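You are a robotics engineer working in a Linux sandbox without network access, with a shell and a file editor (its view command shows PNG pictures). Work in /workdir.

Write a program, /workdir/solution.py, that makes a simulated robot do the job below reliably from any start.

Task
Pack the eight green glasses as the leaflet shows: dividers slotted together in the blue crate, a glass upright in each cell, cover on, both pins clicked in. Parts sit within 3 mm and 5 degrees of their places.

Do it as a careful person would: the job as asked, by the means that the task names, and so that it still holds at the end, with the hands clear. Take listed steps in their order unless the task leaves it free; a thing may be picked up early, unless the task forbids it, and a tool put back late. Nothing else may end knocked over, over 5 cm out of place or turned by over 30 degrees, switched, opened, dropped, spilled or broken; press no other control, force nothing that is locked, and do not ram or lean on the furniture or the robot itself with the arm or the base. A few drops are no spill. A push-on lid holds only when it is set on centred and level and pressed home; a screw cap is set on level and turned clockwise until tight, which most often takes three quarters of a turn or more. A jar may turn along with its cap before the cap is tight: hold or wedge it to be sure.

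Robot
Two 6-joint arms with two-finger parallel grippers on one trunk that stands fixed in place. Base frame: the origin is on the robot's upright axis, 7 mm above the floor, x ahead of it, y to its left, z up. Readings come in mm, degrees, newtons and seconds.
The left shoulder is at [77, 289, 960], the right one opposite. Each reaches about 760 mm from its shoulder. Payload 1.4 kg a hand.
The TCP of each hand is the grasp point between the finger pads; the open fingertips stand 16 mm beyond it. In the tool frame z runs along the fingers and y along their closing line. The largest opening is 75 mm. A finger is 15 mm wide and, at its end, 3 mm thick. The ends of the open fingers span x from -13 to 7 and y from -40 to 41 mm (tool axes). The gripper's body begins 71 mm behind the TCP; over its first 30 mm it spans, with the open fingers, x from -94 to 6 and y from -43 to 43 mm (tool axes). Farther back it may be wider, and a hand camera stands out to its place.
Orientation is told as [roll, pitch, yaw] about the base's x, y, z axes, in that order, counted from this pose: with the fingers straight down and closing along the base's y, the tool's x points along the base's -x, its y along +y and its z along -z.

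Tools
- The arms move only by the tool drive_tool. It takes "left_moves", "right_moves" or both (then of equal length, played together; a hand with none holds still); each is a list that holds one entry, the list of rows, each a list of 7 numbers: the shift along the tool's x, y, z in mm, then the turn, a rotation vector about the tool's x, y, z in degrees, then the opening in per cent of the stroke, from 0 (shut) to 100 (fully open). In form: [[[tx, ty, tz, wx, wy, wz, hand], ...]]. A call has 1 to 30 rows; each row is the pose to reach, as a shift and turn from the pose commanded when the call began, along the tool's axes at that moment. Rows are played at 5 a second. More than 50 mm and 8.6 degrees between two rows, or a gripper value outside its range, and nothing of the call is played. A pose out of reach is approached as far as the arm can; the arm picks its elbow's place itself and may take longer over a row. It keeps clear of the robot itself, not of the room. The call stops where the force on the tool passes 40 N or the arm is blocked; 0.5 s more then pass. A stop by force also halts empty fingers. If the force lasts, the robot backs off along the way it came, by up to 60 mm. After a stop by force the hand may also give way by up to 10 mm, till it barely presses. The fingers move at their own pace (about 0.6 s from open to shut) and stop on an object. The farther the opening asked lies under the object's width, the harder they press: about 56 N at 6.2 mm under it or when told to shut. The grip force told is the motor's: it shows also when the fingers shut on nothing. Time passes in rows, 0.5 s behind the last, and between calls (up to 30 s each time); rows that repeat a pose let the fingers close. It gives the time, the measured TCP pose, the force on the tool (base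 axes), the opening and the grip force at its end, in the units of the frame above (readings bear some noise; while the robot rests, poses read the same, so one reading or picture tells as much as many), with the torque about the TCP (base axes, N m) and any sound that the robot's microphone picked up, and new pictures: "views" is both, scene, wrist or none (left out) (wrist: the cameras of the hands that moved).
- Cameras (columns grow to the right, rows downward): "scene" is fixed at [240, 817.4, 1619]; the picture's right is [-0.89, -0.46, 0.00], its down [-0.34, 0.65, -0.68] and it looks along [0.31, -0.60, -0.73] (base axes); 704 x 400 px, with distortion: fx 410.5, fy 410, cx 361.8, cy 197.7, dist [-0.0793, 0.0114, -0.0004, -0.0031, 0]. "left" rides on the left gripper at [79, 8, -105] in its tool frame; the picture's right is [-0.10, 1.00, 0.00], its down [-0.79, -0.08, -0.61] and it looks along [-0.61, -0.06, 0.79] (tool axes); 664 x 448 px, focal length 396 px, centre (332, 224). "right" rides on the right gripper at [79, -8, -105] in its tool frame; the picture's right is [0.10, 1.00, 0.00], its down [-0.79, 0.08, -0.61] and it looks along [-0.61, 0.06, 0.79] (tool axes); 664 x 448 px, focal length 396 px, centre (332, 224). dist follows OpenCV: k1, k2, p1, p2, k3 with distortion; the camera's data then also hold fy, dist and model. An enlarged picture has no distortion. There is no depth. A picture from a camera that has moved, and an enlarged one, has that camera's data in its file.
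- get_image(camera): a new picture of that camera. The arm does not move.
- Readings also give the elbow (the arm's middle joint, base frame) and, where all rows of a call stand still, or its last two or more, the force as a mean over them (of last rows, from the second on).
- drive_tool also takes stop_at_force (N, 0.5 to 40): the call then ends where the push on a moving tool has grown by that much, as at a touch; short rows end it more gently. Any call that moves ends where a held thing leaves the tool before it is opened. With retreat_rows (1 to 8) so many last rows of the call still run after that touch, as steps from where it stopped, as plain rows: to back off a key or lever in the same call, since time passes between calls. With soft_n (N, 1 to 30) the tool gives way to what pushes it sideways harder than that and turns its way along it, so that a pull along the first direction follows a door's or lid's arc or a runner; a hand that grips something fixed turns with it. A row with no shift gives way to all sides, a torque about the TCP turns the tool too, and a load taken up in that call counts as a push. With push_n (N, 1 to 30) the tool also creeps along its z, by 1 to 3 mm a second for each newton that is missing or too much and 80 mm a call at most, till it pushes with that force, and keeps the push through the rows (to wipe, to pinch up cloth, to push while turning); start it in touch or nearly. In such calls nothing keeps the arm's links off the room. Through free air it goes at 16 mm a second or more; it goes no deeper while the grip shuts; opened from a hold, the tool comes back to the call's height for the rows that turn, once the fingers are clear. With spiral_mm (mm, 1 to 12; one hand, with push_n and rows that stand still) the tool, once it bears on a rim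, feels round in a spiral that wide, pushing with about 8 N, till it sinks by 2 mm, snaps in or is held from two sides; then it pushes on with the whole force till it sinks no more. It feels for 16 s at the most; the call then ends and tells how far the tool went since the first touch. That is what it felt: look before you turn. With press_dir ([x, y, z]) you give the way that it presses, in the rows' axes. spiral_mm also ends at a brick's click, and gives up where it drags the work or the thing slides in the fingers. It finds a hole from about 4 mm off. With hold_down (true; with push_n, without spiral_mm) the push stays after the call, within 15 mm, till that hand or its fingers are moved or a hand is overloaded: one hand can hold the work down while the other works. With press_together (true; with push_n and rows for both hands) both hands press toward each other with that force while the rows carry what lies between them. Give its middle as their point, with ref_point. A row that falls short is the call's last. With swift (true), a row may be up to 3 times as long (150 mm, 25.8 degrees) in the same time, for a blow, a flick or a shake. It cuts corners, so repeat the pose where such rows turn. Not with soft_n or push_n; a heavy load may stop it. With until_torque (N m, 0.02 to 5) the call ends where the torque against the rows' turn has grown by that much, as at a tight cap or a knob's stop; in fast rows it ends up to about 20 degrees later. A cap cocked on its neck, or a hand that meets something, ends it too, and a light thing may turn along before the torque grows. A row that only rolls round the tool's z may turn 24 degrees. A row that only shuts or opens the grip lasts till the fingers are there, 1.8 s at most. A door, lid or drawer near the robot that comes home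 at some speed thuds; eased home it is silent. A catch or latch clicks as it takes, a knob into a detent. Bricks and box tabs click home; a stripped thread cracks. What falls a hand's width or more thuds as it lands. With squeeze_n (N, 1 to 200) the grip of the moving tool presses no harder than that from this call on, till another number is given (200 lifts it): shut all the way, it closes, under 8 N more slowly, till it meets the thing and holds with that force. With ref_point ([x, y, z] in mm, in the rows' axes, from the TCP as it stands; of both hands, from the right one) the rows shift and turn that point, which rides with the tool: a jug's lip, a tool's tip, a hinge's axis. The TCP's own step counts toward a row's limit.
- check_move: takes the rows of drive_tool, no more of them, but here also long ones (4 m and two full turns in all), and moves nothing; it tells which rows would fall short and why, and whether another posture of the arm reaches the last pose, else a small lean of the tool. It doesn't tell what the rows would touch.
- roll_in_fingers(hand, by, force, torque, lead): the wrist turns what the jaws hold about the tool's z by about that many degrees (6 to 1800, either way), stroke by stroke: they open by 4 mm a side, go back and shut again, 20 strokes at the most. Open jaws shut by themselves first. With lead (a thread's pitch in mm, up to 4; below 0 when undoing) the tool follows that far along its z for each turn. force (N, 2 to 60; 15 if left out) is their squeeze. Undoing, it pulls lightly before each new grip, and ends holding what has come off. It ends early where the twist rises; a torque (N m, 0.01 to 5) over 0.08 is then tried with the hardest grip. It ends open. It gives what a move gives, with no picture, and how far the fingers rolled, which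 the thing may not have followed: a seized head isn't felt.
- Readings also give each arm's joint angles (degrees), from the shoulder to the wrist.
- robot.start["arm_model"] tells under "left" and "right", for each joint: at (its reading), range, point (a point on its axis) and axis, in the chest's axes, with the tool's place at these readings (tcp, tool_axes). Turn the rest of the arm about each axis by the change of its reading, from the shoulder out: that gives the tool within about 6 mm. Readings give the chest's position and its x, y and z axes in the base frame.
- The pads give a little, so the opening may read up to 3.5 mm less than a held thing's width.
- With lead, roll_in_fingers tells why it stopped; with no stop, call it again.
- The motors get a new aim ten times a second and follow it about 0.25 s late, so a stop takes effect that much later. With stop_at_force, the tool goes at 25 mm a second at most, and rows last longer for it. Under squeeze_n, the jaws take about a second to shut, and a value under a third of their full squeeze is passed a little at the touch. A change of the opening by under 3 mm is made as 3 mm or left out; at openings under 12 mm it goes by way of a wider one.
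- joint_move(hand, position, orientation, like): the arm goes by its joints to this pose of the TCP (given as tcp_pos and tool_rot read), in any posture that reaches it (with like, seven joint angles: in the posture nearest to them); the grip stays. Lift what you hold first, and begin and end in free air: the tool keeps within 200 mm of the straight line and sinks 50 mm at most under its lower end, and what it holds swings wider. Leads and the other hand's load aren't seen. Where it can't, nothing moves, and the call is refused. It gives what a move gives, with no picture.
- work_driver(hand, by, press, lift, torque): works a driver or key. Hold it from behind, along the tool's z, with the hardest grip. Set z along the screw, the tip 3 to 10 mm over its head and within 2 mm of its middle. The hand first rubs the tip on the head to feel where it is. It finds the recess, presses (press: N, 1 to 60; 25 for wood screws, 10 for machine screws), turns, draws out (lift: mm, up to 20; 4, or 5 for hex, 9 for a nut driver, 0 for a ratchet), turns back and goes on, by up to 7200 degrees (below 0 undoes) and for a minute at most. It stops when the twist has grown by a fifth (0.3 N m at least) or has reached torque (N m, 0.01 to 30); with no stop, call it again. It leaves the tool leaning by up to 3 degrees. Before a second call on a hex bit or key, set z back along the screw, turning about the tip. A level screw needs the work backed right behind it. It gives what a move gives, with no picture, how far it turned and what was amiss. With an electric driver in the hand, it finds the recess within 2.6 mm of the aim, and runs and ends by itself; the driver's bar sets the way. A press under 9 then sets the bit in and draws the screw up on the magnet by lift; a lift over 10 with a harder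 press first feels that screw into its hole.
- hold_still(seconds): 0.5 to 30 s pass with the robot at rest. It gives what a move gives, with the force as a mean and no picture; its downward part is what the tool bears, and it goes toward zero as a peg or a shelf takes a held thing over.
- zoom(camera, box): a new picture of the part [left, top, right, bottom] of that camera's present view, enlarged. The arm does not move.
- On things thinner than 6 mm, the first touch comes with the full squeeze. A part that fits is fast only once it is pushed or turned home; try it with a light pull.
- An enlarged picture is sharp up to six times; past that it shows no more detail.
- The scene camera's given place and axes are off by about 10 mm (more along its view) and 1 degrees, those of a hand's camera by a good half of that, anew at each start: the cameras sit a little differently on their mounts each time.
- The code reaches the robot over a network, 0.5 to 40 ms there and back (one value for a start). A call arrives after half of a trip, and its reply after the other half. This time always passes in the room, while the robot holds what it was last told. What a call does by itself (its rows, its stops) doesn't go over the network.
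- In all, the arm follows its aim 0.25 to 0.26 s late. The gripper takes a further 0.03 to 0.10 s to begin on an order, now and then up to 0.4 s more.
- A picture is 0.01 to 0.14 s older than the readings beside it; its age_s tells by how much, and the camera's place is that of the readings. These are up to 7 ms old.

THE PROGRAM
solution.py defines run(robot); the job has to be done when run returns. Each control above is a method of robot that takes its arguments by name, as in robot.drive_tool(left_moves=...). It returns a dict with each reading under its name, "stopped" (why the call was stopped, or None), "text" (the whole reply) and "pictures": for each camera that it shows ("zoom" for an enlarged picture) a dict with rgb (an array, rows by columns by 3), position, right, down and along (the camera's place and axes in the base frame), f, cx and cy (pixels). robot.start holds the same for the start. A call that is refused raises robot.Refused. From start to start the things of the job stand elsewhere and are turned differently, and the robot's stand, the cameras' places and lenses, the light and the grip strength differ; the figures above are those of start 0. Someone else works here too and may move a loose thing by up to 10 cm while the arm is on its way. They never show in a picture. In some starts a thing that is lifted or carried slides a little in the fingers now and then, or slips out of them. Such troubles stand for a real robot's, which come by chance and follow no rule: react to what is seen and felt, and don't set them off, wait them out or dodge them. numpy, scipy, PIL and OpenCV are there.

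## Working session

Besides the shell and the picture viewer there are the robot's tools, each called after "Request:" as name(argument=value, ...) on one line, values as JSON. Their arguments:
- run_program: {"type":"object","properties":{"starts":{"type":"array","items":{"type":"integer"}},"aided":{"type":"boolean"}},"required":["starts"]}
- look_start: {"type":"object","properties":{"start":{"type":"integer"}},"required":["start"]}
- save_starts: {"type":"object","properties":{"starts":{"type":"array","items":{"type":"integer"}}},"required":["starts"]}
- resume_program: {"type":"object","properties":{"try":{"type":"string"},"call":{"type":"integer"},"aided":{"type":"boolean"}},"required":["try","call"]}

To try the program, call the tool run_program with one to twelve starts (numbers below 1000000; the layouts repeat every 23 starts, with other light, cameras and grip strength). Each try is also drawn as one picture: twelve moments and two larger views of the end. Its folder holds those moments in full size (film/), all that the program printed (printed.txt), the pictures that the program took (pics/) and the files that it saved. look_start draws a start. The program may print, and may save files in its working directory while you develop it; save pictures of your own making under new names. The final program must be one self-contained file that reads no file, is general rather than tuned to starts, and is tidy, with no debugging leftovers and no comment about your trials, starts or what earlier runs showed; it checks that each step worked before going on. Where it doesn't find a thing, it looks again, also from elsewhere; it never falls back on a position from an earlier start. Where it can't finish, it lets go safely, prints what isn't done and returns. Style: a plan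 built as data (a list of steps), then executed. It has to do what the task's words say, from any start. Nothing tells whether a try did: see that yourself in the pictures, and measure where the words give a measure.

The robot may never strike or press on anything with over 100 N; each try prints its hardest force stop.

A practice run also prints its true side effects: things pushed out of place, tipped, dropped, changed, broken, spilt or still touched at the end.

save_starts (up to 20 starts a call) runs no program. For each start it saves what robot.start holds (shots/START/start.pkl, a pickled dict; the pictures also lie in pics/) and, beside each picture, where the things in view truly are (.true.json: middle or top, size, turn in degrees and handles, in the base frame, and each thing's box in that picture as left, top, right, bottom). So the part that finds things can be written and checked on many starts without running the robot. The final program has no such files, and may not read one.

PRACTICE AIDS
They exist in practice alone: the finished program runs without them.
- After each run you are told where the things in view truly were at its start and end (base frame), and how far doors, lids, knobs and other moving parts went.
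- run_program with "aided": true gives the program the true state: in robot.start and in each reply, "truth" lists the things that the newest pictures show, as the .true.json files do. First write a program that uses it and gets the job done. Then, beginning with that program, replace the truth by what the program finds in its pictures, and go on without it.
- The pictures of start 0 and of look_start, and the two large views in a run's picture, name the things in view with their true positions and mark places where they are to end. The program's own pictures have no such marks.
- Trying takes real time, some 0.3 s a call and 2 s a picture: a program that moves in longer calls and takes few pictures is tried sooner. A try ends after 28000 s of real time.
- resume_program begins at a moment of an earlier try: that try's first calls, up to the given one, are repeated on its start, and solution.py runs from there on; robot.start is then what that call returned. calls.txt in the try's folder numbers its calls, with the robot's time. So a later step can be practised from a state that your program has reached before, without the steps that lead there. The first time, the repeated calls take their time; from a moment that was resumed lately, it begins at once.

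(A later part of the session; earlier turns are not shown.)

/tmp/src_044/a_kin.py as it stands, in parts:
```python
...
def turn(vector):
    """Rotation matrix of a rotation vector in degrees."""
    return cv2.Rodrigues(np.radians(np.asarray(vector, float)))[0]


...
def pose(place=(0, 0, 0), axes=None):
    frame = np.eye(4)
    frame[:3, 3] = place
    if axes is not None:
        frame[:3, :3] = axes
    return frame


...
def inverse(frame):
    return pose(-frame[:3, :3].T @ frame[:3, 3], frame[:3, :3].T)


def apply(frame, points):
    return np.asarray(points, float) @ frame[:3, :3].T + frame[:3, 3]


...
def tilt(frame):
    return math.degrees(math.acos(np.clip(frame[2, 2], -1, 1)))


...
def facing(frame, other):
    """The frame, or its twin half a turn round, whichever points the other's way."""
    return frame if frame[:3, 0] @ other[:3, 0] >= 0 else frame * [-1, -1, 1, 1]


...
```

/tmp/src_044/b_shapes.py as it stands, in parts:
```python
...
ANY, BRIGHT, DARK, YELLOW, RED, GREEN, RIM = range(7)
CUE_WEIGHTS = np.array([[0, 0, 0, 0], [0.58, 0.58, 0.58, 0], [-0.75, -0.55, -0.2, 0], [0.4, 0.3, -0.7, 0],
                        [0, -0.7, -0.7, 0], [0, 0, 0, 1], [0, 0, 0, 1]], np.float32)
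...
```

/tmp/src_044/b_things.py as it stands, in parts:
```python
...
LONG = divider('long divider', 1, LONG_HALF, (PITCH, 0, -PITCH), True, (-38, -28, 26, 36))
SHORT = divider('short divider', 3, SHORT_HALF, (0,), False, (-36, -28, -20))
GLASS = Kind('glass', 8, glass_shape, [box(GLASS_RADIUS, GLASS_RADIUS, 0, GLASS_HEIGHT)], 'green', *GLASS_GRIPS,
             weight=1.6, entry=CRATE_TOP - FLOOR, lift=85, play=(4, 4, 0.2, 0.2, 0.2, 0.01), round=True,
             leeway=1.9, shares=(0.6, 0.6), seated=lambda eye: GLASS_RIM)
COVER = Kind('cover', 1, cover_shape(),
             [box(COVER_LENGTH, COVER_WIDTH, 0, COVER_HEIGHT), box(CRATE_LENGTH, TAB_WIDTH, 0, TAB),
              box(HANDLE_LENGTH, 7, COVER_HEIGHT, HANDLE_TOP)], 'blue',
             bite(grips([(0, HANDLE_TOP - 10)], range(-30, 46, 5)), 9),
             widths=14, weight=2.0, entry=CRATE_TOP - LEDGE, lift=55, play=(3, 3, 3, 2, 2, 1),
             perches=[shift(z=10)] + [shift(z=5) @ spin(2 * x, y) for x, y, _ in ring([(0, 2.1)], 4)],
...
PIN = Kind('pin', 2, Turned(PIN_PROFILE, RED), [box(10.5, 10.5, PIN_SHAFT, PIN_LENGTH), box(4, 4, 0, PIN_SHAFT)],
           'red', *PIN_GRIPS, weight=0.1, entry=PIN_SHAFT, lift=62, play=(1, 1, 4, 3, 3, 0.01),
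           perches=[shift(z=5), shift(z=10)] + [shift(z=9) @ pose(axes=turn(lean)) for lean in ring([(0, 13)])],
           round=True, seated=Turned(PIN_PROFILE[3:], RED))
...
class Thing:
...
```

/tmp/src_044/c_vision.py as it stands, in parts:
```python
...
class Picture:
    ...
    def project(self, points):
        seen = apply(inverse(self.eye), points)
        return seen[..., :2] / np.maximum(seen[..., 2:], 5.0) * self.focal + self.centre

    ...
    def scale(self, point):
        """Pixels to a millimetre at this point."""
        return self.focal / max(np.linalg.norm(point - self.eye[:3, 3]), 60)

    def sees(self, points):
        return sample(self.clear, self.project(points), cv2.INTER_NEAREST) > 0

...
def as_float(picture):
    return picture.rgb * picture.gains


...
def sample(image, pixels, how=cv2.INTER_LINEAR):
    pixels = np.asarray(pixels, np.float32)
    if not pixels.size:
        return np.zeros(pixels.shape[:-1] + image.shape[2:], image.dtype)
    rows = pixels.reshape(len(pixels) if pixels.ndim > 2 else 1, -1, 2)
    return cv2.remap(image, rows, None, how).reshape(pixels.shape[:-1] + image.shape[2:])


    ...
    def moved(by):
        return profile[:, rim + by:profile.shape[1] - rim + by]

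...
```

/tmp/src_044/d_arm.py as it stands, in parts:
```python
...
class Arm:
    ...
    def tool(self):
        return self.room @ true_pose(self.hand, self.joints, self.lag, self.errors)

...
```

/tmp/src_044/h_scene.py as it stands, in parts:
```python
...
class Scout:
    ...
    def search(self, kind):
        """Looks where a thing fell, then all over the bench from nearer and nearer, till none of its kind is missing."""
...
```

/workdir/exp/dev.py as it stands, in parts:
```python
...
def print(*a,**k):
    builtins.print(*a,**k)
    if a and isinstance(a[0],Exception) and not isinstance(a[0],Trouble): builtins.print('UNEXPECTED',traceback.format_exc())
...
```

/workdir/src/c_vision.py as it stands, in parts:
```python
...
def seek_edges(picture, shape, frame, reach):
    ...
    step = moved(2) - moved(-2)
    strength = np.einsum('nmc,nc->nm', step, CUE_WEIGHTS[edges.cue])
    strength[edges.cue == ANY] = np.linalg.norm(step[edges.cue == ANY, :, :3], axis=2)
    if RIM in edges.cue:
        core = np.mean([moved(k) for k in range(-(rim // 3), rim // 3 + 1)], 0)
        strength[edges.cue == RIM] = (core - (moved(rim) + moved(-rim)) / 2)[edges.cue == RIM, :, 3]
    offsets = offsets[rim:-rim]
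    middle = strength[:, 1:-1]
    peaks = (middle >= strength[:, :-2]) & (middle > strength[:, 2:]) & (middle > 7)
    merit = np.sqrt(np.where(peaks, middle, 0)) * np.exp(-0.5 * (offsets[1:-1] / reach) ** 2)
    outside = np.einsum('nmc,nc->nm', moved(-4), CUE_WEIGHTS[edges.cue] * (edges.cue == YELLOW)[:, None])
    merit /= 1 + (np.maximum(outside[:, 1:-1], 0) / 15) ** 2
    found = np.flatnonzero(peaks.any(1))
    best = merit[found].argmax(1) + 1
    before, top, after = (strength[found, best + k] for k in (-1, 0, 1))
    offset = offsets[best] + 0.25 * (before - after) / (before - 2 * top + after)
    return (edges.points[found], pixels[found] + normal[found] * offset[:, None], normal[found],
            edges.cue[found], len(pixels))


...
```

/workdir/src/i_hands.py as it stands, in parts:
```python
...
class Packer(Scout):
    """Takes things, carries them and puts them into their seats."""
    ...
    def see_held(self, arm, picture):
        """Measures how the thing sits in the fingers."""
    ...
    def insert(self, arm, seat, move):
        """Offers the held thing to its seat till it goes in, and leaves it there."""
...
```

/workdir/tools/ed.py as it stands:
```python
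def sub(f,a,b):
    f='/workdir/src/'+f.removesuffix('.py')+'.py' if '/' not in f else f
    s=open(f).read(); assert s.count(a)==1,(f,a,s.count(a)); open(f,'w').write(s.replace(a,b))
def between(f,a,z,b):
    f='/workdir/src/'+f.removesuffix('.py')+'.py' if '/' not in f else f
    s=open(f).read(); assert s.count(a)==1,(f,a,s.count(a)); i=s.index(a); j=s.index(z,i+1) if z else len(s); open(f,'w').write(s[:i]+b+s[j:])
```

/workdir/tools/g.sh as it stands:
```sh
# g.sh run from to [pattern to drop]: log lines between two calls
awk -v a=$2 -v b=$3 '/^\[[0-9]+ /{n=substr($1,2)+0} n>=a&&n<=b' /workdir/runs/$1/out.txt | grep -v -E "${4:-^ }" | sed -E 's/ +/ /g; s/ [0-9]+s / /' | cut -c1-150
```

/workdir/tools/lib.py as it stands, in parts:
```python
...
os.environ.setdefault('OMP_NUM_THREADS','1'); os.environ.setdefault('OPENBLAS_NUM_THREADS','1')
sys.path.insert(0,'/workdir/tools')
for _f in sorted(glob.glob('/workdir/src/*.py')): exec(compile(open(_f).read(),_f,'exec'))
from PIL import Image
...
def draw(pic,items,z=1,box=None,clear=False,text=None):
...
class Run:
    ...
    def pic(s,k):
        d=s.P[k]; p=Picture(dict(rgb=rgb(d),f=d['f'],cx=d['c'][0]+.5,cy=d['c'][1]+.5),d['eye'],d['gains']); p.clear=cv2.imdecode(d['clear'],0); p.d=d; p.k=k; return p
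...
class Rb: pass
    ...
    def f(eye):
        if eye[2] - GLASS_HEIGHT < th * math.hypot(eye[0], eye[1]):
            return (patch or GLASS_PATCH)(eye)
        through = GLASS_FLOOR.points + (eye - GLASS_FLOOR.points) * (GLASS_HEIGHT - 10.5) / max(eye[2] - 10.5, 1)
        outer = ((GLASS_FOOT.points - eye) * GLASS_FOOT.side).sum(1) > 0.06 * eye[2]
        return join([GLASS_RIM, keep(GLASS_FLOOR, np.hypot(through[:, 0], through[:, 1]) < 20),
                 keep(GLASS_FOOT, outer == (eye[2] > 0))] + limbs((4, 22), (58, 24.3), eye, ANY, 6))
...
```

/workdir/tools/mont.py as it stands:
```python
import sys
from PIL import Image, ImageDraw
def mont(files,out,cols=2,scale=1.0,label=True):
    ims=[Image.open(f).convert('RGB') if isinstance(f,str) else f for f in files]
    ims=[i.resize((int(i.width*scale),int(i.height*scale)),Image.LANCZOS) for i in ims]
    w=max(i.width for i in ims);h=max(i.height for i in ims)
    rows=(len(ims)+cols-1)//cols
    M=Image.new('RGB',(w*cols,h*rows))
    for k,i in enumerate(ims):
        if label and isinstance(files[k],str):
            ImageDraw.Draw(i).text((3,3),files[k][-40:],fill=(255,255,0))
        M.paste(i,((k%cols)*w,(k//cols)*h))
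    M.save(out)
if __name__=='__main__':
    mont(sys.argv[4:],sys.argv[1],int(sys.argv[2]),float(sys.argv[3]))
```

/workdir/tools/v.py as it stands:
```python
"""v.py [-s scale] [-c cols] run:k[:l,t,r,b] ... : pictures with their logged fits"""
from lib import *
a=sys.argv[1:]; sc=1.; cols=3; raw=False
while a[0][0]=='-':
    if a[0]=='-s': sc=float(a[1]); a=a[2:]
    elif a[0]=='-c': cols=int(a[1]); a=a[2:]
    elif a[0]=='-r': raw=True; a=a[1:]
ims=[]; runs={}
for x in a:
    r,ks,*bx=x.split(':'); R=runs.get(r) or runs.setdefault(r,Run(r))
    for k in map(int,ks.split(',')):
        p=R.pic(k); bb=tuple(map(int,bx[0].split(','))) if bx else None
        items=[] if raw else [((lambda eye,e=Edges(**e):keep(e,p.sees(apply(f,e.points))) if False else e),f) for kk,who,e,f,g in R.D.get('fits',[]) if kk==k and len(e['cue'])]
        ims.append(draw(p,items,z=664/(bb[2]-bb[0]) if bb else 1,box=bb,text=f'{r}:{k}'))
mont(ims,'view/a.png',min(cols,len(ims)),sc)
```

```bash
cd /workdir && python3 tools/v.py -c 2 61:229,230,232,250:230,90,450,238; bash tools/g.sh runs/044_start61 812 835 zzz | cut -c1-170
```

```text
awk: fatal: cannot open file `/workdir/runs/runs/044_start61/out.txt' for reading: No such file or directory
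```

View /workdir/view/a.png

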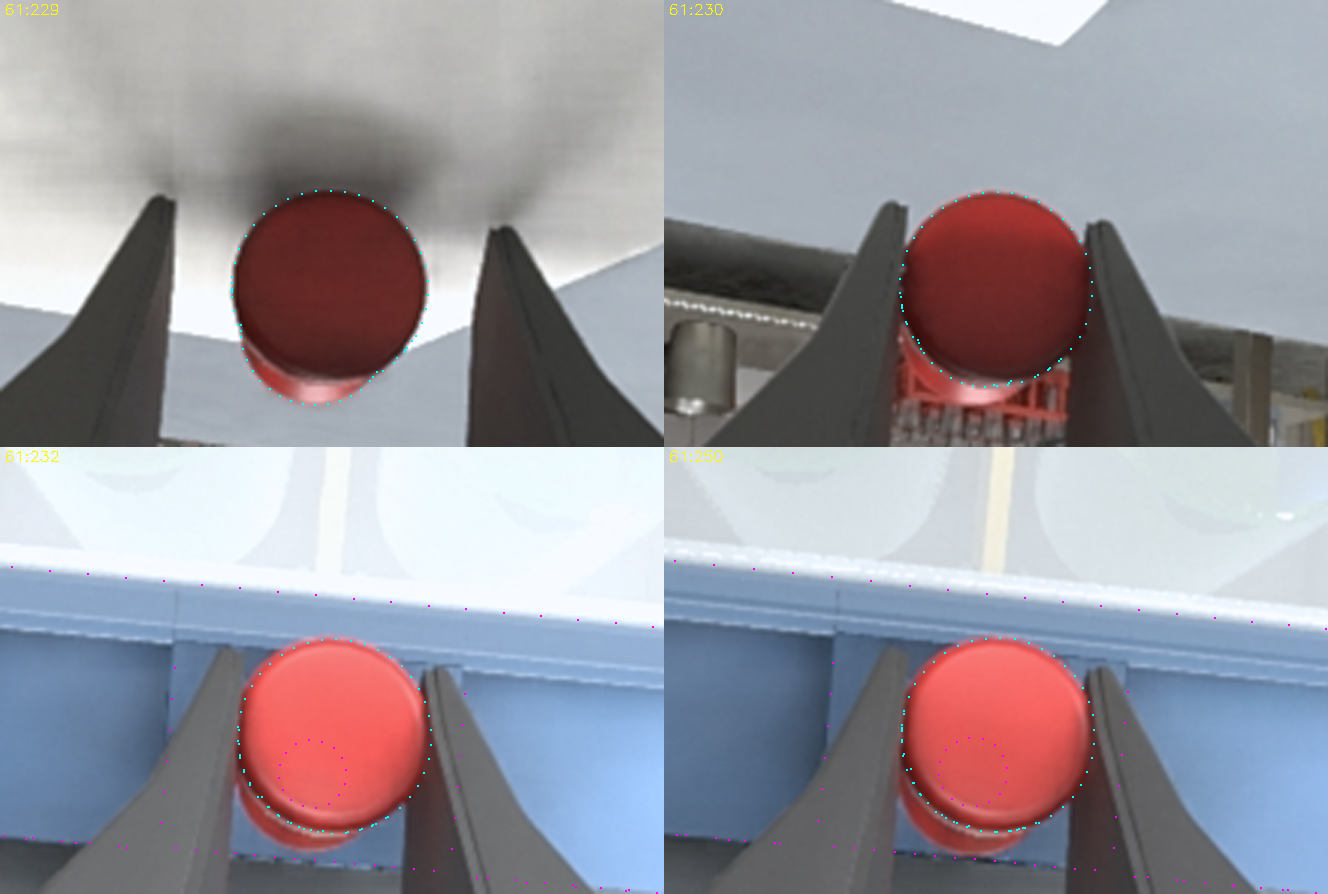

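```bash
cd /workdir && cat > tools/t_held.py <<'E'
"""t_held.py kind batches...: replays see_held with the present sources; error at each offer"""
from lib import *
import re
NAME=dict(pin='pin',long='long div',short='short div',cover='cover',glass='dessert')
KIND=dict(pin=PIN,long=LONG,short=SHORT,cover=COVER,glass=GLASS)
def rel(d,C0,near,name):
    c=[t for t in d['truth'] if 'blue glass' in t['name']][0]; C=facing(pose((*c['centre'][:2],c['foot_top_z'][0]),turn((0,0,c['yaw']))),C0)
    return min((np.r_[apply(inverse(C),t['centre']),t['tilt']] for t in d['truth'] if name in t['name'] and 'holder' not in t['name']),key=lambda v:np.linalg.norm(v[:3]-near))
def sequences(which,batches):
    for run in sorted(sum((glob.glob(f'/workdir/runs/{a}*') for a in batches),[])):
        if not os.path.exists(run+'/dev.pkl'): continue
        R=Run(run); kind=None
        if 'states' not in R.D or not R.P[-1]['truth']: continue
        for l in open(run+'/out.txt'):
            m=re.search(r'TAKE (\w+) (\w+).*lean (\d+).*grip (\d+)',l)
            if m or 'REGRIP' in l:
                if kind==which and offers: yield R,ks,offers,grip
                ks=[]; offers=[]
                if m: kind=m[2]; grip=int(m[4])
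            m=re.search(r'p(\d+)\] +fit see_held',l)
            if m and kind: ks.append(int(m[1]))
            m=re.search(r'p(\d+)\] offer -> (\w+)',l)
            if m and kind: offers.append((int(m[1]),m[2]))
        if kind==which and offers: yield R,ks,offers,grip
if __name__=='__main__':
    which=sys.argv[1]; K=KIND[which]; A=[]
    for R,ks,offers,grip in sequences(which,sys.argv[2:]):
        a=Rb(); a.held=Thing(K,np.eye(4)); a.holding=True; a.grasp=a.hold=R.P[ks[0]]['hold']; E=[]
        for k in ks:
            p=R.pic(k); a.tool=p.d['tool']; a.width=p.d['width']; Packer.see_held(None,a,p)
            if k in dict(offers):
                C=[f[3] for f in R.D['fits'] if f[1]=='see_crate' and f[0]<=k][-1]; L=inverse(C)@a.tool@a.hold; mid=apply(L,K.middle)
                try: t=rel(p.d,C,mid,NAME[which])
                except (ValueError,IndexError): continue
                E.append(np.r_[L[:3,:3].T@(t[:3]-mid),t[3]-tilt(L)])
        if not E: continue
        A.append(E[0]); w=max(E,key=np.linalg.norm)
        if np.linalg.norm(w)>4.5: print(R.run[-11:],ks[0],'grip',grip,len(offers),E[0],w)
    A=np.array(A); print(len(A),A.mean(0),A.std(0))
E
python3 tools/t_held.py pin 02 03 04
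```

```text
020_start16 145 grip 1 16 [-1.78 -0.07  1.07  0.69] [-4.67  0.42  1.63 -0.79]
/020_start9 157 grip 8 1 [ 3.07 -0.32  4.87 -9.74] [ 3.07 -0.32  4.87 -9.74]
/023_start1 146 grip 1 3 [ 0.21  3.75 12.67  2.66] [ 0.21  3.8  12.97  2.92]
/023_start6 171 grip 8 2 [-0.03 -0.45  4.1   1.5 ] [ 0.32 -0.92  4.33  1.82]
/023_start6 188 grip 8 1 [ 1.45 -1.45  5.79 -3.84] [ 1.45 -1.45  5.79 -3.84]
024_start15 227 grip 8 1 [ 2.76 -1.32  5.77  4.49] [ 2.76 -1.32  5.77  4.49]
/025_start6 194 grip 4 2 [-5.59  0.29  1.32 -0.56] [-5.59  0.29  1.32 -0.56]
026_start14 231 grip 8 1 [-0.95 -1.66  5.15  0.82] [-0.95 -1.66  5.15  0.82]
026_start16 240 grip 3 2 [-6.84 -0.44  1.24  1.47] [-6.84 -0.44  1.24  1.47]
027_start18 237 grip 8 1 [ 1.1  -1.19  6.84  2.8 ] [ 1.1  -1.19  6.84  2.8 ]
027_start26 196 grip 8 1 [-0.9  -1.52  6.69  1.68] [-0.9  -1.52  6.69  1.68]
027_start26 214 grip 8 1 [-1.43  1.33 10.36  0.67] [-1.43  1.33 10.36  0.67]
027_start29 210 grip 8 1 [ 3.37  0.59 10.53  3.64] [ 3.37  0.59 10.53  3.64]
030_start37 10 grip 8 1 [ 1.69 -1.3   6.34  3.67] [ 1.69 -1.3   6.34  3.67]
031_start29 34 grip 8 1 [2.41 0.67 4.38 3.51] [2.41 0.67 4.38 3.51]
033_start11 43 grip 8 1 [0.91 2.93 8.94 3.69] [0.91 2.93 8.94 3.69]
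035_start26 12 grip 8 4 [-0.37 -0.53  3.89  9.82] [-0.35 -0.69  5.84 11.4 ]
044_start26 281 grip 15 1 [ 0.74 -1.48  4.41  0.21] [ 0.74 -1.48  4.41  0.21]
044_start59 190 grip 16 1 [ 2.13 -1.48  6.65  2.24] [ 2.13 -1.48  6.65  2.24]
044_start61 230 grip 18 11 [ 2.07 -0.3   4.24  5.98] [ 2.77 -0.66  6.33  9.89]
87 [-0.28 -0.11  2.83  0.75] [1.6  1.25 2.37 1.99]
```

```bash
cd /workdir && cp -r src /tmp/src_045 && cat > /tmp/e.py <<'E'
import sys; sys.path.insert(0,'/workdir/tools')
from ed import *
sub('c_vision',"""    peaks = (middle >= strength[:, :-2]) & (middle > strength[:, 2:]) & (middle > 7)
    merit = np.sqrt(np.where(peaks, middle, 0)) * np.exp(-0.5 * (offsets[1:-1] / reach) ** 2)
    outside = np.einsum('nmc,nc->nm', moved(-4), CUE_WEIGHTS[edges.cue] * (edges.cue == YELLOW)[:, None])
    merit /= 1 + (np.maximum(outside[:, 1:-1], 0) / 15) ** 2
""","""    peaks = (middle >= strength[:, :-2]) & (middle > strength[:, 2:]) & (middle > 7)
    outside = moved(-4)[:, 1:-1]  # a silhouette hardly has the thing's own colour there
    peaks &= (edges.cue != RED)[:, None] | (outside[..., 0] < 3 * outside[..., 1])
    merit = np.sqrt(np.where(peaks, middle, 0)) * np.exp(-0.5 * (offsets[1:-1] / reach) ** 2)
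    merit /= 1 + (edges.cue == YELLOW)[:, None] * (np.maximum(outside @ CUE_WEIGHTS[YELLOW], 0) / 15) ** 2
""")
sub('/workdir/tools/t_held.py',"Packer.see_held(None,a,p)","os.environ.get('BLIND') or Packer.see_held(None,a,p)")
E
python3 /tmp/e.py; python3 tools/t_held.py pin 02 03 04 > /tmp/a.txt & BLIND=1 python3 tools/t_held.py pin 02 03 04; wait; cat /tmp/a.txt
```

```text
/020_start1 145 grip 3 1 [-2.5   0.15 -0.03 -4.47] [-2.5   0.15 -0.03 -4.47]
/020_start8 145 grip 8 1 [-0.35  2.34  3.93 -1.4 ] [-0.35  2.34  3.93 -1.4 ]
/020_start8 161 grip 8 1 [-0.39  0.37  5.86 -1.37] [-0.39  0.37  5.86 -1.37]
/023_start1 146 grip 1 3 [-0.94  3.86 14.52  0.33] [-2.16  3.81 14.86  1.29]
/023_start6 171 grip 8 2 [ 0.16 -0.24  4.36  1.68] [ 0.51 -0.61  4.75  2.73]
/024_start1 193 grip 9 1 [ 0.78 -0.06  5.03 -3.12] [ 0.78 -0.06  5.03 -3.12]
/025_start0 699 grip 8 1 [-2.13 -0.54  5.92 -0.81] [-2.13 -0.54  5.92 -0.81]
/025_start2 172 grip 8 2 [-1.34 -1.34  4.08 -0.33] [-1.34 -1.34  4.08 -0.33]
/025_start2 187 grip 8 1 [ 0.52  1.02  5.1  -0.94] [ 0.52  1.02  5.1  -0.94]
/025_start3 181 grip 8 1 [ 0.71 -1.27  4.5  -0.88] [ 0.71 -1.27  4.5  -0.88]
/025_start4 164 grip 1 1 [-5.21 -0.86 -0.69  0.14] [-5.21 -0.86 -0.69  0.14]
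/025_start5 179 grip 0 4 [-4.32 -1.17  0.54  0.84] [-4.32 -1.17  0.54  0.84]
/025_start6 180 grip 8 1 [-1.5   1.13  4.29 -0.39] [-1.5   1.13  4.29 -0.39]
026_start14 231 grip 8 1 [-0.91 -1.88  4.82 -0.94] [-0.91 -1.88  4.82 -0.94]
026_start14 260 grip 8 1 [-0.99  1.74  4.14 -0.48] [-0.99  1.74  4.14 -0.48]
026_start16 259 grip 4 1 [-3.07 -0.93  0.06 -3.75] [-3.07 -0.93  0.06 -3.75]
026_start19 189 grip 8 1 [-0.76 -2.17  4.39 -1.36] [-0.76 -2.17  4.39 -1.36]
027_start18 237 grip 8 1 [ 0.19 -1.3   4.4  -3.89] [ 0.19 -1.3   4.4  -3.89]
027_start26 196 grip 8 1 [-2.41 -0.98  5.28 -0.03] [-2.41 -0.98  5.28 -0.03]
027_start26 214 grip 8 1 [-1.62  1.11 10.17  0.92] [-1.62  1.11 10.17  0.92]
027_start29 210 grip 8 1 [-0.59  1.35  9.09 -0.68] [-0.59  1.35  9.09 -0.68]
030_start37 10 grip 8 1 [-0.36 -0.82  5.4  -1.12] [-0.36 -0.82  5.4  -1.12]
030_start37 35 grip 8 1 [-0.39  1.07  3.93 -1.92] [-0.39  1.07  3.93 -1.92]
032_start26 9 grip 8 1 [-4.13 -0.6   7.1  -0.78] [-4.13 -0.6   7.1  -0.78]
032_start26 34 grip 8 1 [-3.87 -1.46  3.59 -1.91] [-3.87 -1.46  3.59 -1.91]
033_start11 20 grip 8 1 [-1.9  -1.9   4.88 -0.53] [-1.9  -1.9   4.88 -0.53]
033_start11 43 grip 8 1 [-1.58  2.32  5.21 -1.97] [-1.58  2.32  5.21 -1.97]
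035_start26 12 grip 8 4 [-1.37 -0.84  3.83  9.51] [-1.34 -0.99  5.77 11.61]
039_start51 233 grip 0 1 [0.66 2.67 3.91 0.  ] [0.66 2.67 3.91 0.  ]
039_start51 245 grip 2 2 [-4.28  1.5   0.04 -5.85] [-4.17  1.25 -0.49 -6.83]
044_start26 281 grip 15 1 [ 0.09 -0.99  4.8   0.76] [ 0.09 -0.99  4.8   0.76]
044_start58 177 grip 20 1 [1.64 1.6  3.55 2.1 ] [1.64 1.6  3.55 2.1 ]
044_start59 190 grip 16 1 [ 0.26 -1.19  6.98  0.51] [ 0.26 -1.19  6.98  0.51]
87 [-0.77  0.01  3.07 -0.48] [1.54 1.29 2.34 1.68]
020_start16 145 grip 1 16 [-1.78 -0.07  1.07  0.69] [-4.67  0.42  1.63 -0.79]
/020_start9 157 grip 8 1 [ 3.07 -0.32  4.87 -9.74] [ 3.07 -0.32  4.87 -9.74]
/023_start1 146 grip 1 3 [ 0.18  3.75 12.69  2.67] [ 0.21  3.8  12.97  2.92]
/023_start6 171 grip 8 2 [-0.03 -0.45  4.1   1.5 ] [ 0.32 -0.92  4.33  1.82]
/025_start6 194 grip 4 2 [-5.58  0.29  1.32 -0.56] [-5.58  0.29  1.32 -0.56]
026_start14 231 grip 8 1 [-0.95 -1.66  5.15  0.82] [-0.95 -1.66  5.15  0.82]
027_start18 237 grip 8 1 [ 1.1  -1.19  6.84  2.8 ] [ 1.1  -1.19  6.84  2.8 ]
027_start26 196 grip 8 1 [-1.46 -1.39  4.2   0.35] [-1.46 -1.39  4.2   0.35]
027_start26 214 grip 8 1 [-1.43  1.33 10.36  0.67] [-1.43  1.33 10.36  0.67]
027_start29 210 grip 8 1 [ 1.52  0.96  7.17 -1.78] [ 1.52  0.96  7.17 -1.78]
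030_start37 10 grip 8 1 [ 1.69 -1.3   6.34  3.67] [ 1.69 -1.3   6.34  3.67]
031_start29 34 grip 8 1 [2.42 0.56 4.52 3.35] [2.42 0.56 4.52 3.35]
032_start26 9 grip 8 1 [-1.64 -1.4   4.95  0.41] [-1.64 -1.4   4.95  0.41]
033_start11 43 grip 8 1 [-0.54  2.5   3.81  0.94] [-0.54  2.5   3.81  0.94]
035_start26 12 grip 8 4 [-0.37 -0.53  3.89  9.82] [-0.35 -0.69  5.84 11.4 ]
044_start26 281 grip 15 1 [ 0.74 -1.48  4.41  0.21] [ 0.74 -1.48  4.41  0.21]
044_start59 190 grip 16 1 [ 2.33 -1.59  6.81  2.22] [ 2.33 -1.59  6.81  2.22]
044_start61 230 grip 18 11 [0.16 0.58 2.9  0.87] [0.07 1.03 4.01 2.01]
87 [-0.33 -0.1   2.62  0.56] [1.34 1.24 2.12 1.75]
```

```bash
cd /workdir && cat tools/t_pin2.py; cat src/e_find.py
```

```text
from lib import *
import lib
cases=[]
for run in sorted(sum((glob.glob(f'/workdir/runs/{a}*') for a in sys.argv[2:]),[])):
    R=Run(run)
    if 'states' not in R.D: continue
    B=state(R,min(R.D['states'])).bench; fitted={f[0] for f in R.D.get('fits',[])}
    for k,d in enumerate(R.P):
        if d['held'] or k in fitted or d['n']<min(R.D['states']): continue
        T=[t for t in d['truth'] or [] if 'locking' in t['name'] and t['tilt']>30 and np.linalg.norm(t['centre']-d['eye'][:3,3])<400]
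        if T:
            p=R.pic(k); T=[t for t in T if p.sees(np.array(t['centre'])+ring([(0,25)])).all()]
            if T: cases.append((run[-11:],k,p,B.table,T))
_refit=lib.refit
for margin in eval(sys.argv[1]):
    lib.refit=lambda *a:_refit(*a,margin)
    bad=[];n=0
    for r,k,p,table,T in cases:
        F=find(PIN,[p],table)
        for t in T:
            f=[f for f in F if np.linalg.norm(f.middle-t['centre'])<30]; n+=1
            if not f or abs(tilt(f[0].frame)-t['tilt'])>7: bad.append('%s:%d(%d:%s)'%(r,k,t['tilt'],f and round(tilt(f[0].frame))))
    print(margin,n,len(bad),*bad)

# ---------------------------------------------------------------- finding things

class Grid:
    """Level cells over the reach of the arms."""

    def __init__(self, cell):
        self.cell, self.corner = cell, np.array([100.0, -900.0])
        self.xy = np.stack(np.meshgrid(np.arange(100, 920, cell), np.arange(-900, 900, cell), indexing='ij'), -1)

    def level(self, height):
        return np.concatenate([self.xy, np.full(self.xy.shape[:2] + (1,), height)], -1).astype(np.float32)

    def at(self, values, points):
        cells = (np.asarray(points)[..., :2] - self.corner) / self.cell
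        return sample(values.astype(np.float32), cells[..., ::-1])

    def flatten(self, picture, image, height):
        """The image as it would lie on a level plane, and where that plane is seen."""
        local = inverse(picture.eye)
        lens = np.array([[picture.focal, 0, picture.centre[0]], [0, picture.focal, picture.centre[1]], [0, 0, 1]])
        warp = lens @ np.c_[local[:3, 1] * self.cell, local[:3, 0] * self.cell, apply(local, [*self.corner, height])]
        flat, seen = (cv2.warpPerspective(np.float32(source), warp, self.xy.shape[1::-1],
                                          flags=cv2.WARP_INVERSE_MAP | cv2.INTER_LINEAR)
                      for source in (image, picture.clear))
        seen *= apply(local, self.level(height))[..., 2] > 0
        return flat * seen, seen


COARSE, FINE = Grid(4.0), Grid(2.0)


def best_fit(fits, enough):
    """The best of these fits, or the first that is good enough."""
    best = None
    for found in fits:
        if best is None or found.share > best.share:
            best = found
        if best.share > enough:
            break
    return best


def find_crate(picture, table, shape, slack):
    """The best fit of the crate; `slack` is how many degrees the camera may be off."""
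    blue, seen = COARSE.flatten(picture, mask(picture, 'blue'), table + 30)
    votes = blue - 0.4 * seen
    spots = np.stack(np.meshgrid(*[np.arange(-50, 51) * COARSE.cell] * 2, indexing='ij'), -1)
    guesses = []
    for yaw in range(0, 180, 6):
        beyond = (abs(spots @ turn((0, 0, yaw))[:2, :2]) - [CRATE_LENGTH, CRATE_WIDTH]).max(-1)
        score = cv2.filter2D(votes, -1, np.float32(2 * (beyond < 0)) - (beyond < 16), borderType=cv2.BORDER_CONSTANT)
        best = np.unravel_index(score.argmax(), score.shape)
        guesses.append((score[best], shift(*COARSE.xy[best], table) @ spin(z=yaw)))
    score, guess = max(guesses, key=lambda pair: pair[0])
    if score < 400:
        return None
    toward = unit(picture.eye[:3, 3] - guess[:3, 3])
    freedom = (40, 40, 40, slack, slack, 10)
    starts = (pose(nearer * toward) @ guess @ shift(along) @ spin(z=yaw)
              for yaw, nearer, along in itertools.product((0, -5, 5), (0, -22, 22), (0, -18, 18)))
    found = best_fit((fit([picture], shape, guess, freedom, (20, 14, 10, 7, 5, 3.5, 2.5, 2.5), start)
                      for start in starts), 0.86)
    return found if found.share > 0.72 and found.count > 90 else None


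def footprint(picture, image, heights):
    """The cells over which the image is set at all these heights, as far as they are seen."""
    layers = [FINE.flatten(picture, image, height) for height in heights]
    return (np.all([(flat > 0.5) | (seen < 0.9) for flat, seen in layers], 0)
            & (np.sum([flat > 0.5 for flat, _ in layers], 0) > len(heights) / 2)).astype(np.uint8)


def patches(cells, least):
    """Middle, heading, length and width of each patch of at least this many cells."""
    count, labels, sizes, _ = cv2.connectedComponentsWithStats(cells)
    for label in range(1, count):
        if sizes[label, cv2.CC_STAT_AREA] >= least:
            middle, (a, b), angle = cv2.minAreaRect(np.float32(FINE.xy[labels == label]))
            yield middle, angle if a > b else angle + 90, max(a, b), min(a, b)


def find_dividers(kind, picture, table):
    yellow = cv2.dilate(mask(picture, 'yellow'), np.ones((3, 3)))
    cells = cv2.dilate(footprint(picture, yellow, table + BOARD + np.array([12, 24, 36])), np.ones((5, 5)))
    length = 2 * kind.hull[:, 0].max()
    for middle, yaw, seen, _ in patches(cells, 120):
        if 0.55 * length < seen < length + 45:
            guess = shift(*middle, table + BOARD) @ spin(z=yaw)
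            yield best_fit((fit([picture], kind.shape, guess @ shift(side * (seen - 8 - length) / 2),
                                (10, 8, 3, 1.5, 0.7, 4)) for side in (0, -1, 1)), 0.85)


def find_covers(kind, picture, table, rolls=(0,), pitches=(0,)):
    cells = footprint(picture, mask(picture, 'blue'), table + BOARD + np.array([47, 53, 59]))
    turns = [spin(z=yaw) for yaw in (0, -5, 5)] + [spin(y=pitch) @ spin(x=roll) for pitch in pitches for roll in rolls][1:]
    for middle, yaw, length, width in patches(cells, 60):
        if 45 < length < 100 and width < 36:
            handle = shift(*middle, table + BOARD + 53) @ spin(z=yaw)
            found = best_fit((fit([picture], placed(kind.shape, shift(z=-53)), handle @ off, (8, 8, 6, 4, 3, 6),
                                  (16, 11, 7, 4, 2.5)) for off in turns), 0.8)
            yield found._replace(frame=found.frame @ shift(z=-53))


def find_glasses(kind, picture, table):
    outlines, _ = cv2.findContours(cv2.morphologyEx(mask(picture, 'green'), cv2.MORPH_CLOSE, np.ones((9, 9))),
                                   cv2.RETR_EXTERNAL, cv2.CHAIN_APPROX_SIMPLE)
    green = cv2.drawContours(np.zeros_like(picture.clear), outlines, -1, 1, -1)
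    tint = picture.colours(np.stack(np.meshgrid(*map(np.arange, green.shape[::-1])), -1))[..., 3]
    ridge = cv2.GaussianBlur(np.clip(cv2.morphologyEx(cv2.GaussianBlur(tint, (0, 0), 0.8), cv2.MORPH_TOPHAT,
                                                      np.ones((7, 7))) / 14 - 0.3, 0, 1), (0, 0), 1.5)
    depth = cv2.GaussianBlur(cv2.distanceTransform(footprint(picture, green, table + np.array([20, 40, 60])),
                                                   cv2.DIST_L2, 5), (0, 0), 1.5) * FINE.cell
    leans = [shift(z=33 + lift) for lift in (BOARD, 0)]
    leans += [shift(z=38) @ spin(z=way) @ spin(y=lean) for lean in (11, 22) for way in range(0, 360, 30)]
    leans = np.array(leans) @ shift(z=-33)
    rims, bodies = (np.array([apply(lean, points) for lean in leans]) for points in (GLASS_RIM.points, ring([(10, 15)])))
    for cell in np.argwhere((depth > 10) & (depth >= ndimage.maximum_filter(depth, 19))):
        feet = lattice(*box(20, 20, 0, 0), 2) + [*FINE.xy[tuple(cell)], table]
        score = sum(weight * sample(image, picture.project(points + feet[:, None, None])).mean(2)
                    for weight, image, points in ((1, ridge, rims), (0.2, green, bodies)))
        picks = [score[:, :2].max(0).argmax(), *2 + np.argsort(-score[:, 2:].max(0))]
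        fits = ((k > 1, fit([picture], kind.shape, pose(feet[score[:, k].argmax()]) @ leans[k],
                            (7, 7, 3, 8, 8, 1) if k > 1 else (5, 5, 4, 1, 1, 1), (6, 4, 2.5, 2.5))) for k in picks)
        yield best_fit((found._replace(share=found.share - 0.03 * leaning) for leaning, found in fits), 0.8)


PIN_CORE = ring([(2, 2), (9, 2), (40, 9)])


def find_pins(kind, picture, table):
    red = cv2.morphologyEx(mask(picture, 'red'), cv2.MORPH_OPEN, np.ones((3, 3))) * picture.clear
    count, _, sizes, centres = cv2.connectedComponentsWithStats(red)
    for area, ray in zip(sizes[1:, cv2.CC_STAT_AREA], picture.rays(centres[1:])):
        def place(height):
            return picture.eye[:3, 3] + ray * (table + height - picture.eye[2, 3]) / ray[2]

        scale = picture.focal / np.linalg.norm(place(20) - picture.eye[:3, 3])
        if ray[2] < -0.3 and 200 < area / scale ** 2 < 1500:
            lying = [pose(place(15)) @ spin(z=way) @ spin(y=87) for way in range(0, 360, 12)]
            lying.sort(key=lambda guess: -sample(red, picture.project(apply(guess @ shift(z=-27), PIN_CORE))).mean())
            guesses = [(guess, (4, 5, 5, 10, 2, 1), [spin(y=slant) for slant in (-18, 18, 31)]) for guess in lying[:2]]
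            guesses.append((pose(place(31)), (5, 5, 5, 2, 2, 1), []))
            found = best_fit((refit(picture, placed(kind.shape, shift(z=-27)), guess, 5, *rest, 0.16)
                              for guess, *rest in guesses), 0.95)
            yield found._replace(frame=found.frame @ shift(z=-27))


def find_holders(kind, picture, table):
    """The holder shows by its two holes, each of them dark or with a pin standing in it."""
    bright, seen = FINE.flatten(picture, cv2.log(cv2.GaussianBlur(as_float(picture).max(-1), (0, 0), 1) + 10),
                                table + BOARD + HOLDER_SIZE[2])
    dark = cv2.morphologyEx(bright, cv2.MORPH_BLACKHAT, np.ones((8, 8))) * (seen > 0.99) > 0.3
    holes = [middle for middle, _, length, width in patches(np.uint8(dark), 6) if length < 12 and width > 3.5]
    holes += [pin.frame[:2, 3] for pin in find_pins(PIN, picture, table) if tilt(pin.frame) < 20]
    for a, b in itertools.combinations(np.array(holes), 2):
        if abs(np.linalg.norm(b - a) - 2 * HOLDER_HOLE) < 5:
            guess = shift(*(a + b) / 2, table + BOARD) @ spin(z=math.degrees(math.atan2(*(b - a)[::-1])))
            yield fit([picture], kind.shape, guess, (3, 3, 2, 1, 1, 3), (5, 3, 2.5))


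FINDERS = {LONG: find_dividers, SHORT: find_dividers, COVER: find_covers, GLASS: find_glasses, PIN: find_pins,
           HOLDER: find_holders}


def stances(kind):
    """Ways in which a fallen thing may rest, by slant and heading, and how unusual each slant is."""
    if kind.round:
        slants = [(spin(y=lean), lean not in (0, 87, 180)) for lean in (0, 25, 45, 60, 75, 87, 100, 120, 150, 180)]
    else:
        slants = [(spin(y=pitch) @ spin(x=roll), bool(pitch) + bool(roll % 90))
                  for pitch in (0, 10, 22, 40) for roll in range(0, 360 if pitch else 181, 15)]
    ways = np.array([spin(z=way) for way in range(0, 360, 10 if kind.round else 4)])
    return np.array([ways @ slant for slant, _ in slants]), np.array([[odd] for _, odd in slants])


def match_outline(kind, picture, table, outline):
    """The frames of the thing's middle at which it best fills this outline."""
    turns, odd = stances(kind)
    points = kind.hull if kind.round else corners(*kind.bulk[0])
    points = (points - kind.middle) @ turns[..., :3, :3].swapaxes(2, 3)
    ways, eye = circle(0, 1, 1, ANY, 16).points[:, :2].T, picture.eye[:3, 3]
    extent = (outline @ ways).max(0)
    costs, places = [], []
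    for level in (0, BOARD, 22, 36, 49, 63, 77):
        pixels = np.tile(ways @ extent / 8, turns.shape[:2] + (1,))
        for _ in range(2):
            rays = picture.rays(pixels)
            place = eye + rays * (table + level - points[..., 2:].min(2) - eye[2]) / np.minimum(rays[..., 2:], -0.2)
            lack = extent - (picture.project(points + place[:, :, None]) @ ways).max(2)
            pixels += lack @ ways.T / 8
        costs.append(np.mean(np.where(lack > 0, lack, -0.5 * lack), -1) * (1 + 0.15 * odd) + 0.3 * odd)
        places.append(place)
    levels, costs = np.argmin(costs, 0), np.min(costs, 0)
    picks = [(slant, costs[slant].argmin() - back) for slant in np.argsort(costs.min(1))[:8]
             for back in (0, turns.shape[1] // 2)]
    return [pose(places[levels[pick]][pick]) @ turns[pick] for pick in picks]


def find_fallen(kind, picture, table):
    """Finds a thing also where it has fallen over or rests on something."""
    slants = [(0, 14, -14, 28, -28, 42, -42), (0, 8, -8, 16, -16)] if kind is COVER else []
    for level in (0, -BOARD, 20, 40, 66) if kind in (GLASS, COVER) else (0,):
        yield from FINDERS[kind](kind, picture, table + level, *slants)
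    patch = cv2.morphologyEx(mask(picture, kind.colour) * picture.clear, cv2.MORPH_OPEN, np.ones((3, 3)))
    outlines, _ = cv2.findContours(cv2.morphologyEx(patch, cv2.MORPH_CLOSE, np.ones((19, 19))),
                                   cv2.RETR_EXTERNAL, cv2.CHAIN_APPROX_SIMPLE)
    for outline in sorted(outlines, key=cv2.contourArea)[-4:]:
        if cv2.contourArea(outline) > 400 and kind is not COVER:
            found = best_fit((refit(picture, kind.centred(guess), guess, 5, (5, 5, 5, 5, 5, 5))
                              for guess in match_outline(kind, picture, table, outline[:, 0])), 0.97)
            yield found._replace(frame=found.frame @ pose(-kind.middle), share=found.share - 0.08)


def find(kind, pictures, table, known=(), finder=None):
    """The things of this kind that the pictures show besides the known ones, the surest first."""
    scored = []
    for picture in pictures:
        for found in (finder or FINDERS[kind])(kind, picture, table):
            seen = picture.sees(apply(found.frame, kind.hull)).mean()
            if found.share > 0.55 and found.count > 24 and seen > 0.45:
                scored.append((found.share + 0.5 * seen, found.frame))
    things = [thing for thing in known if FINDERS.get(thing.kind) is FINDERS[kind]]
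    for _, frame in sorted(scored, key=lambda pair: -pair[0]):
        thing = Thing(kind, frame)
        if not any(other.contains(thing.middle) for other in things):
            things.append(thing)
    return [thing for thing in things if thing not in known]
```

```bash
cd /workdir && sed -i 's/lib.refit=lambda \*a:_refit(\*a,margin)/pass/' tools/t_pin2.py && sed -i "s#glob.glob('/workdir/src/\*.py')#glob.glob(os.environ.get('SRC','/workdir/src')+'/*.py')#" tools/lib.py && (SRC=/tmp/src_045 python3 tools/t_pin2.py "[0]" 026 027 044 > /tmp/a.txt & python3 tools/t_pin2.py "[1]" 026 027 044; wait; cat /tmp/a.txt)
cat > /tmp/t.py <<'E'
import sys; sys.path.insert(0,'/workdir/tools')
from lib import *
R=Run('runs/044_start26'); ims=[]
for r,k in (('runs/044_start26',47),('runs/044_start56',None),('runs/044_start58',None)):
    R=Run(r); k=k or [i for i,d in enumerate(R.P) if d['held']=='long divider'][-1]
    p=R.pic(k); C=[f[3] for f in R.D['fits'] if f[1]=='see_crate' and f[0]<=k][-1]
    for x,y in ((0,56),(0,-56)):
        u=p.project(apply(C,(x,y,36))).astype(int); l,t=max(u[0]-45,0),max(u[1]-35,0)
        ims.append(draw(p,[],z=5,box=(l,t,l+90,t+70),text=r[-7:]))
mont(ims,'view/a.png',3,1)
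E
python3 /tmp/t.py
```

```text
1 310 8 026_start13:89(94:[]) 026_start17:100(87:[]) 026_start17:123(118:[]) 027_start13:90(94:[]) 027_start13:190(94:104) 044_start59:93(94:[]) 044_start59:186(94:104) 044_start61:268(87:103)
0 310 8 026_start13:89(94:[]) 026_start17:100(87:[]) 026_start17:123(118:[]) 026_start18:239(87:74) 027_start13:90(94:[]) 027_start13:190(94:104) 044_start59:93(94:[]) 044_start59:186(94:104)
```

View /workdir/view/a.png

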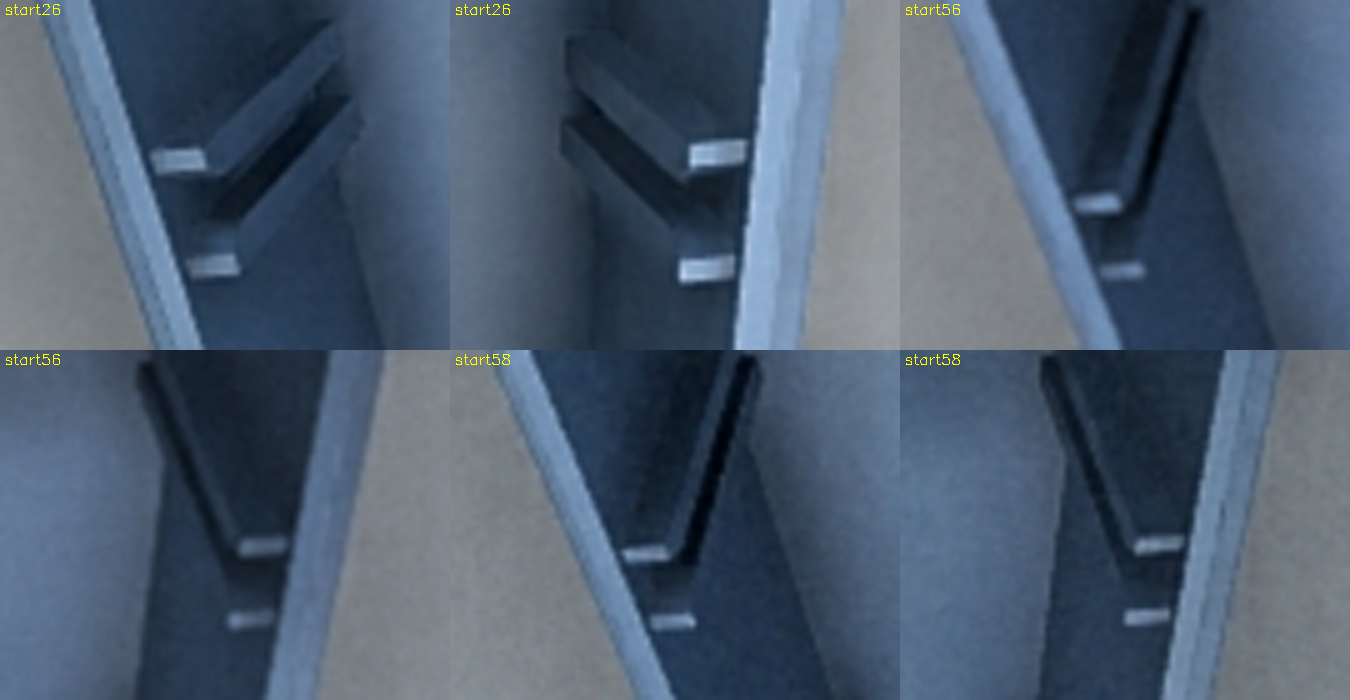

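```bash
cd /workdir && cat > /tmp/t.py <<'E'
import sys; sys.path.insert(0,'/workdir/tools')
from lib import *
cases=[]
for r in sorted(glob.glob('runs/044*')+glob.glob('runs/039*')+glob.glob('runs/027*')):
    R=Run(r)
    for k,who,e,f,g in R.D['fits']:
        if who=='see_crate' and R.P[k]['held']=='long divider' and not (r.endswith('044_start26') and k>46): cases.append((R.pic(k),f))
print(len(cases))
ims=[]
for z in (44,45,46):
    acc=0
    for p,f in cases:
        for x in (-64,0,64):
            for s in (1,-1):
                if p.sees(apply(f,np.array([(x+a,s*56,z) for a in (-10,10)]))).all() and p.scale(apply(f,(x,s*56,z)))>2:
                    A,B=np.meshgrid(np.arange(-10,10,.05),np.arange(63,50,-.05)); X=np.stack([A+x,s*B,0*A+z],-1)
                    acc=acc+sample(as_float(p),p.project(apply(f,X)))
    g=acc.mean(-1); prof=g[(63-57)*20:(63-55)*20].mean(0); d=np.gradient(prof); xs=np.arange(-10,10,.05)
    print(z,[round(xs[i],2) for i in (d[:200].argmax(),d[:200].argmin(),200+d[200:].argmax(),200+d[200:].argmin())],d.max()/g.mean())
    ims.append(Image.fromarray(np.uint8(acc/acc.max()*255)))
mont(ims,'view/a.png',3,1)
E
python3 /tmp/t.py
```

```text
Traceback (most recent call last):
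  File "/tmp/t.py", line 6, in <module>
    for k,who,e,f,g in R.D['fits']:
                       ~~~^^^^^^^^
KeyError: 'fits'
```

View /workdir/view/a.png

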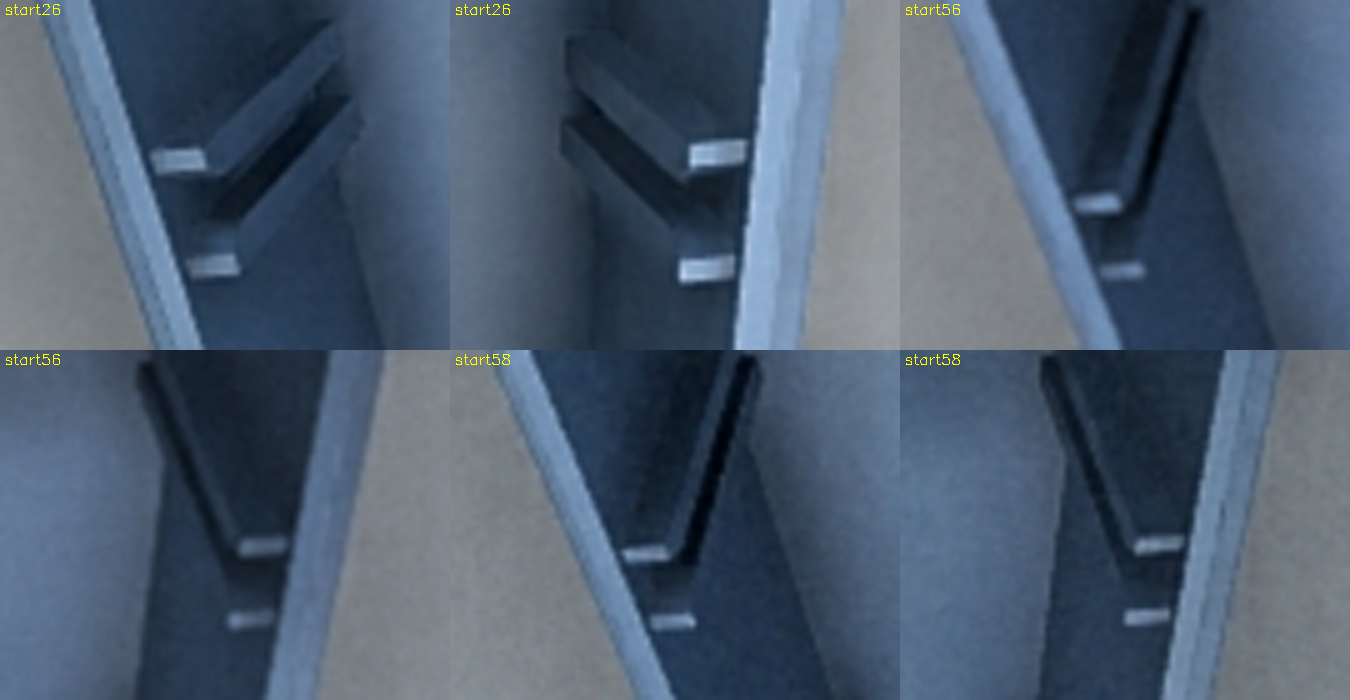

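```bash
cd /workdir && sed -i "s/R.D\['fits'\]/R.D.get('fits',[])/" /tmp/t.py && python3 /tmp/t.py
```

```text
89
44 [np.float64(-5.1), np.float64(-3.3), np.float64(3.35), np.float64(5.1)] 0.05040086
45 [np.float64(-5.3), np.float64(-3.4), np.float64(3.1), np.float64(5.15)] 0.026755234
46 [np.float64(-5.7), np.float64(-4.0), np.float64(2.55), np.float64(6.2)] 0.015823476
```

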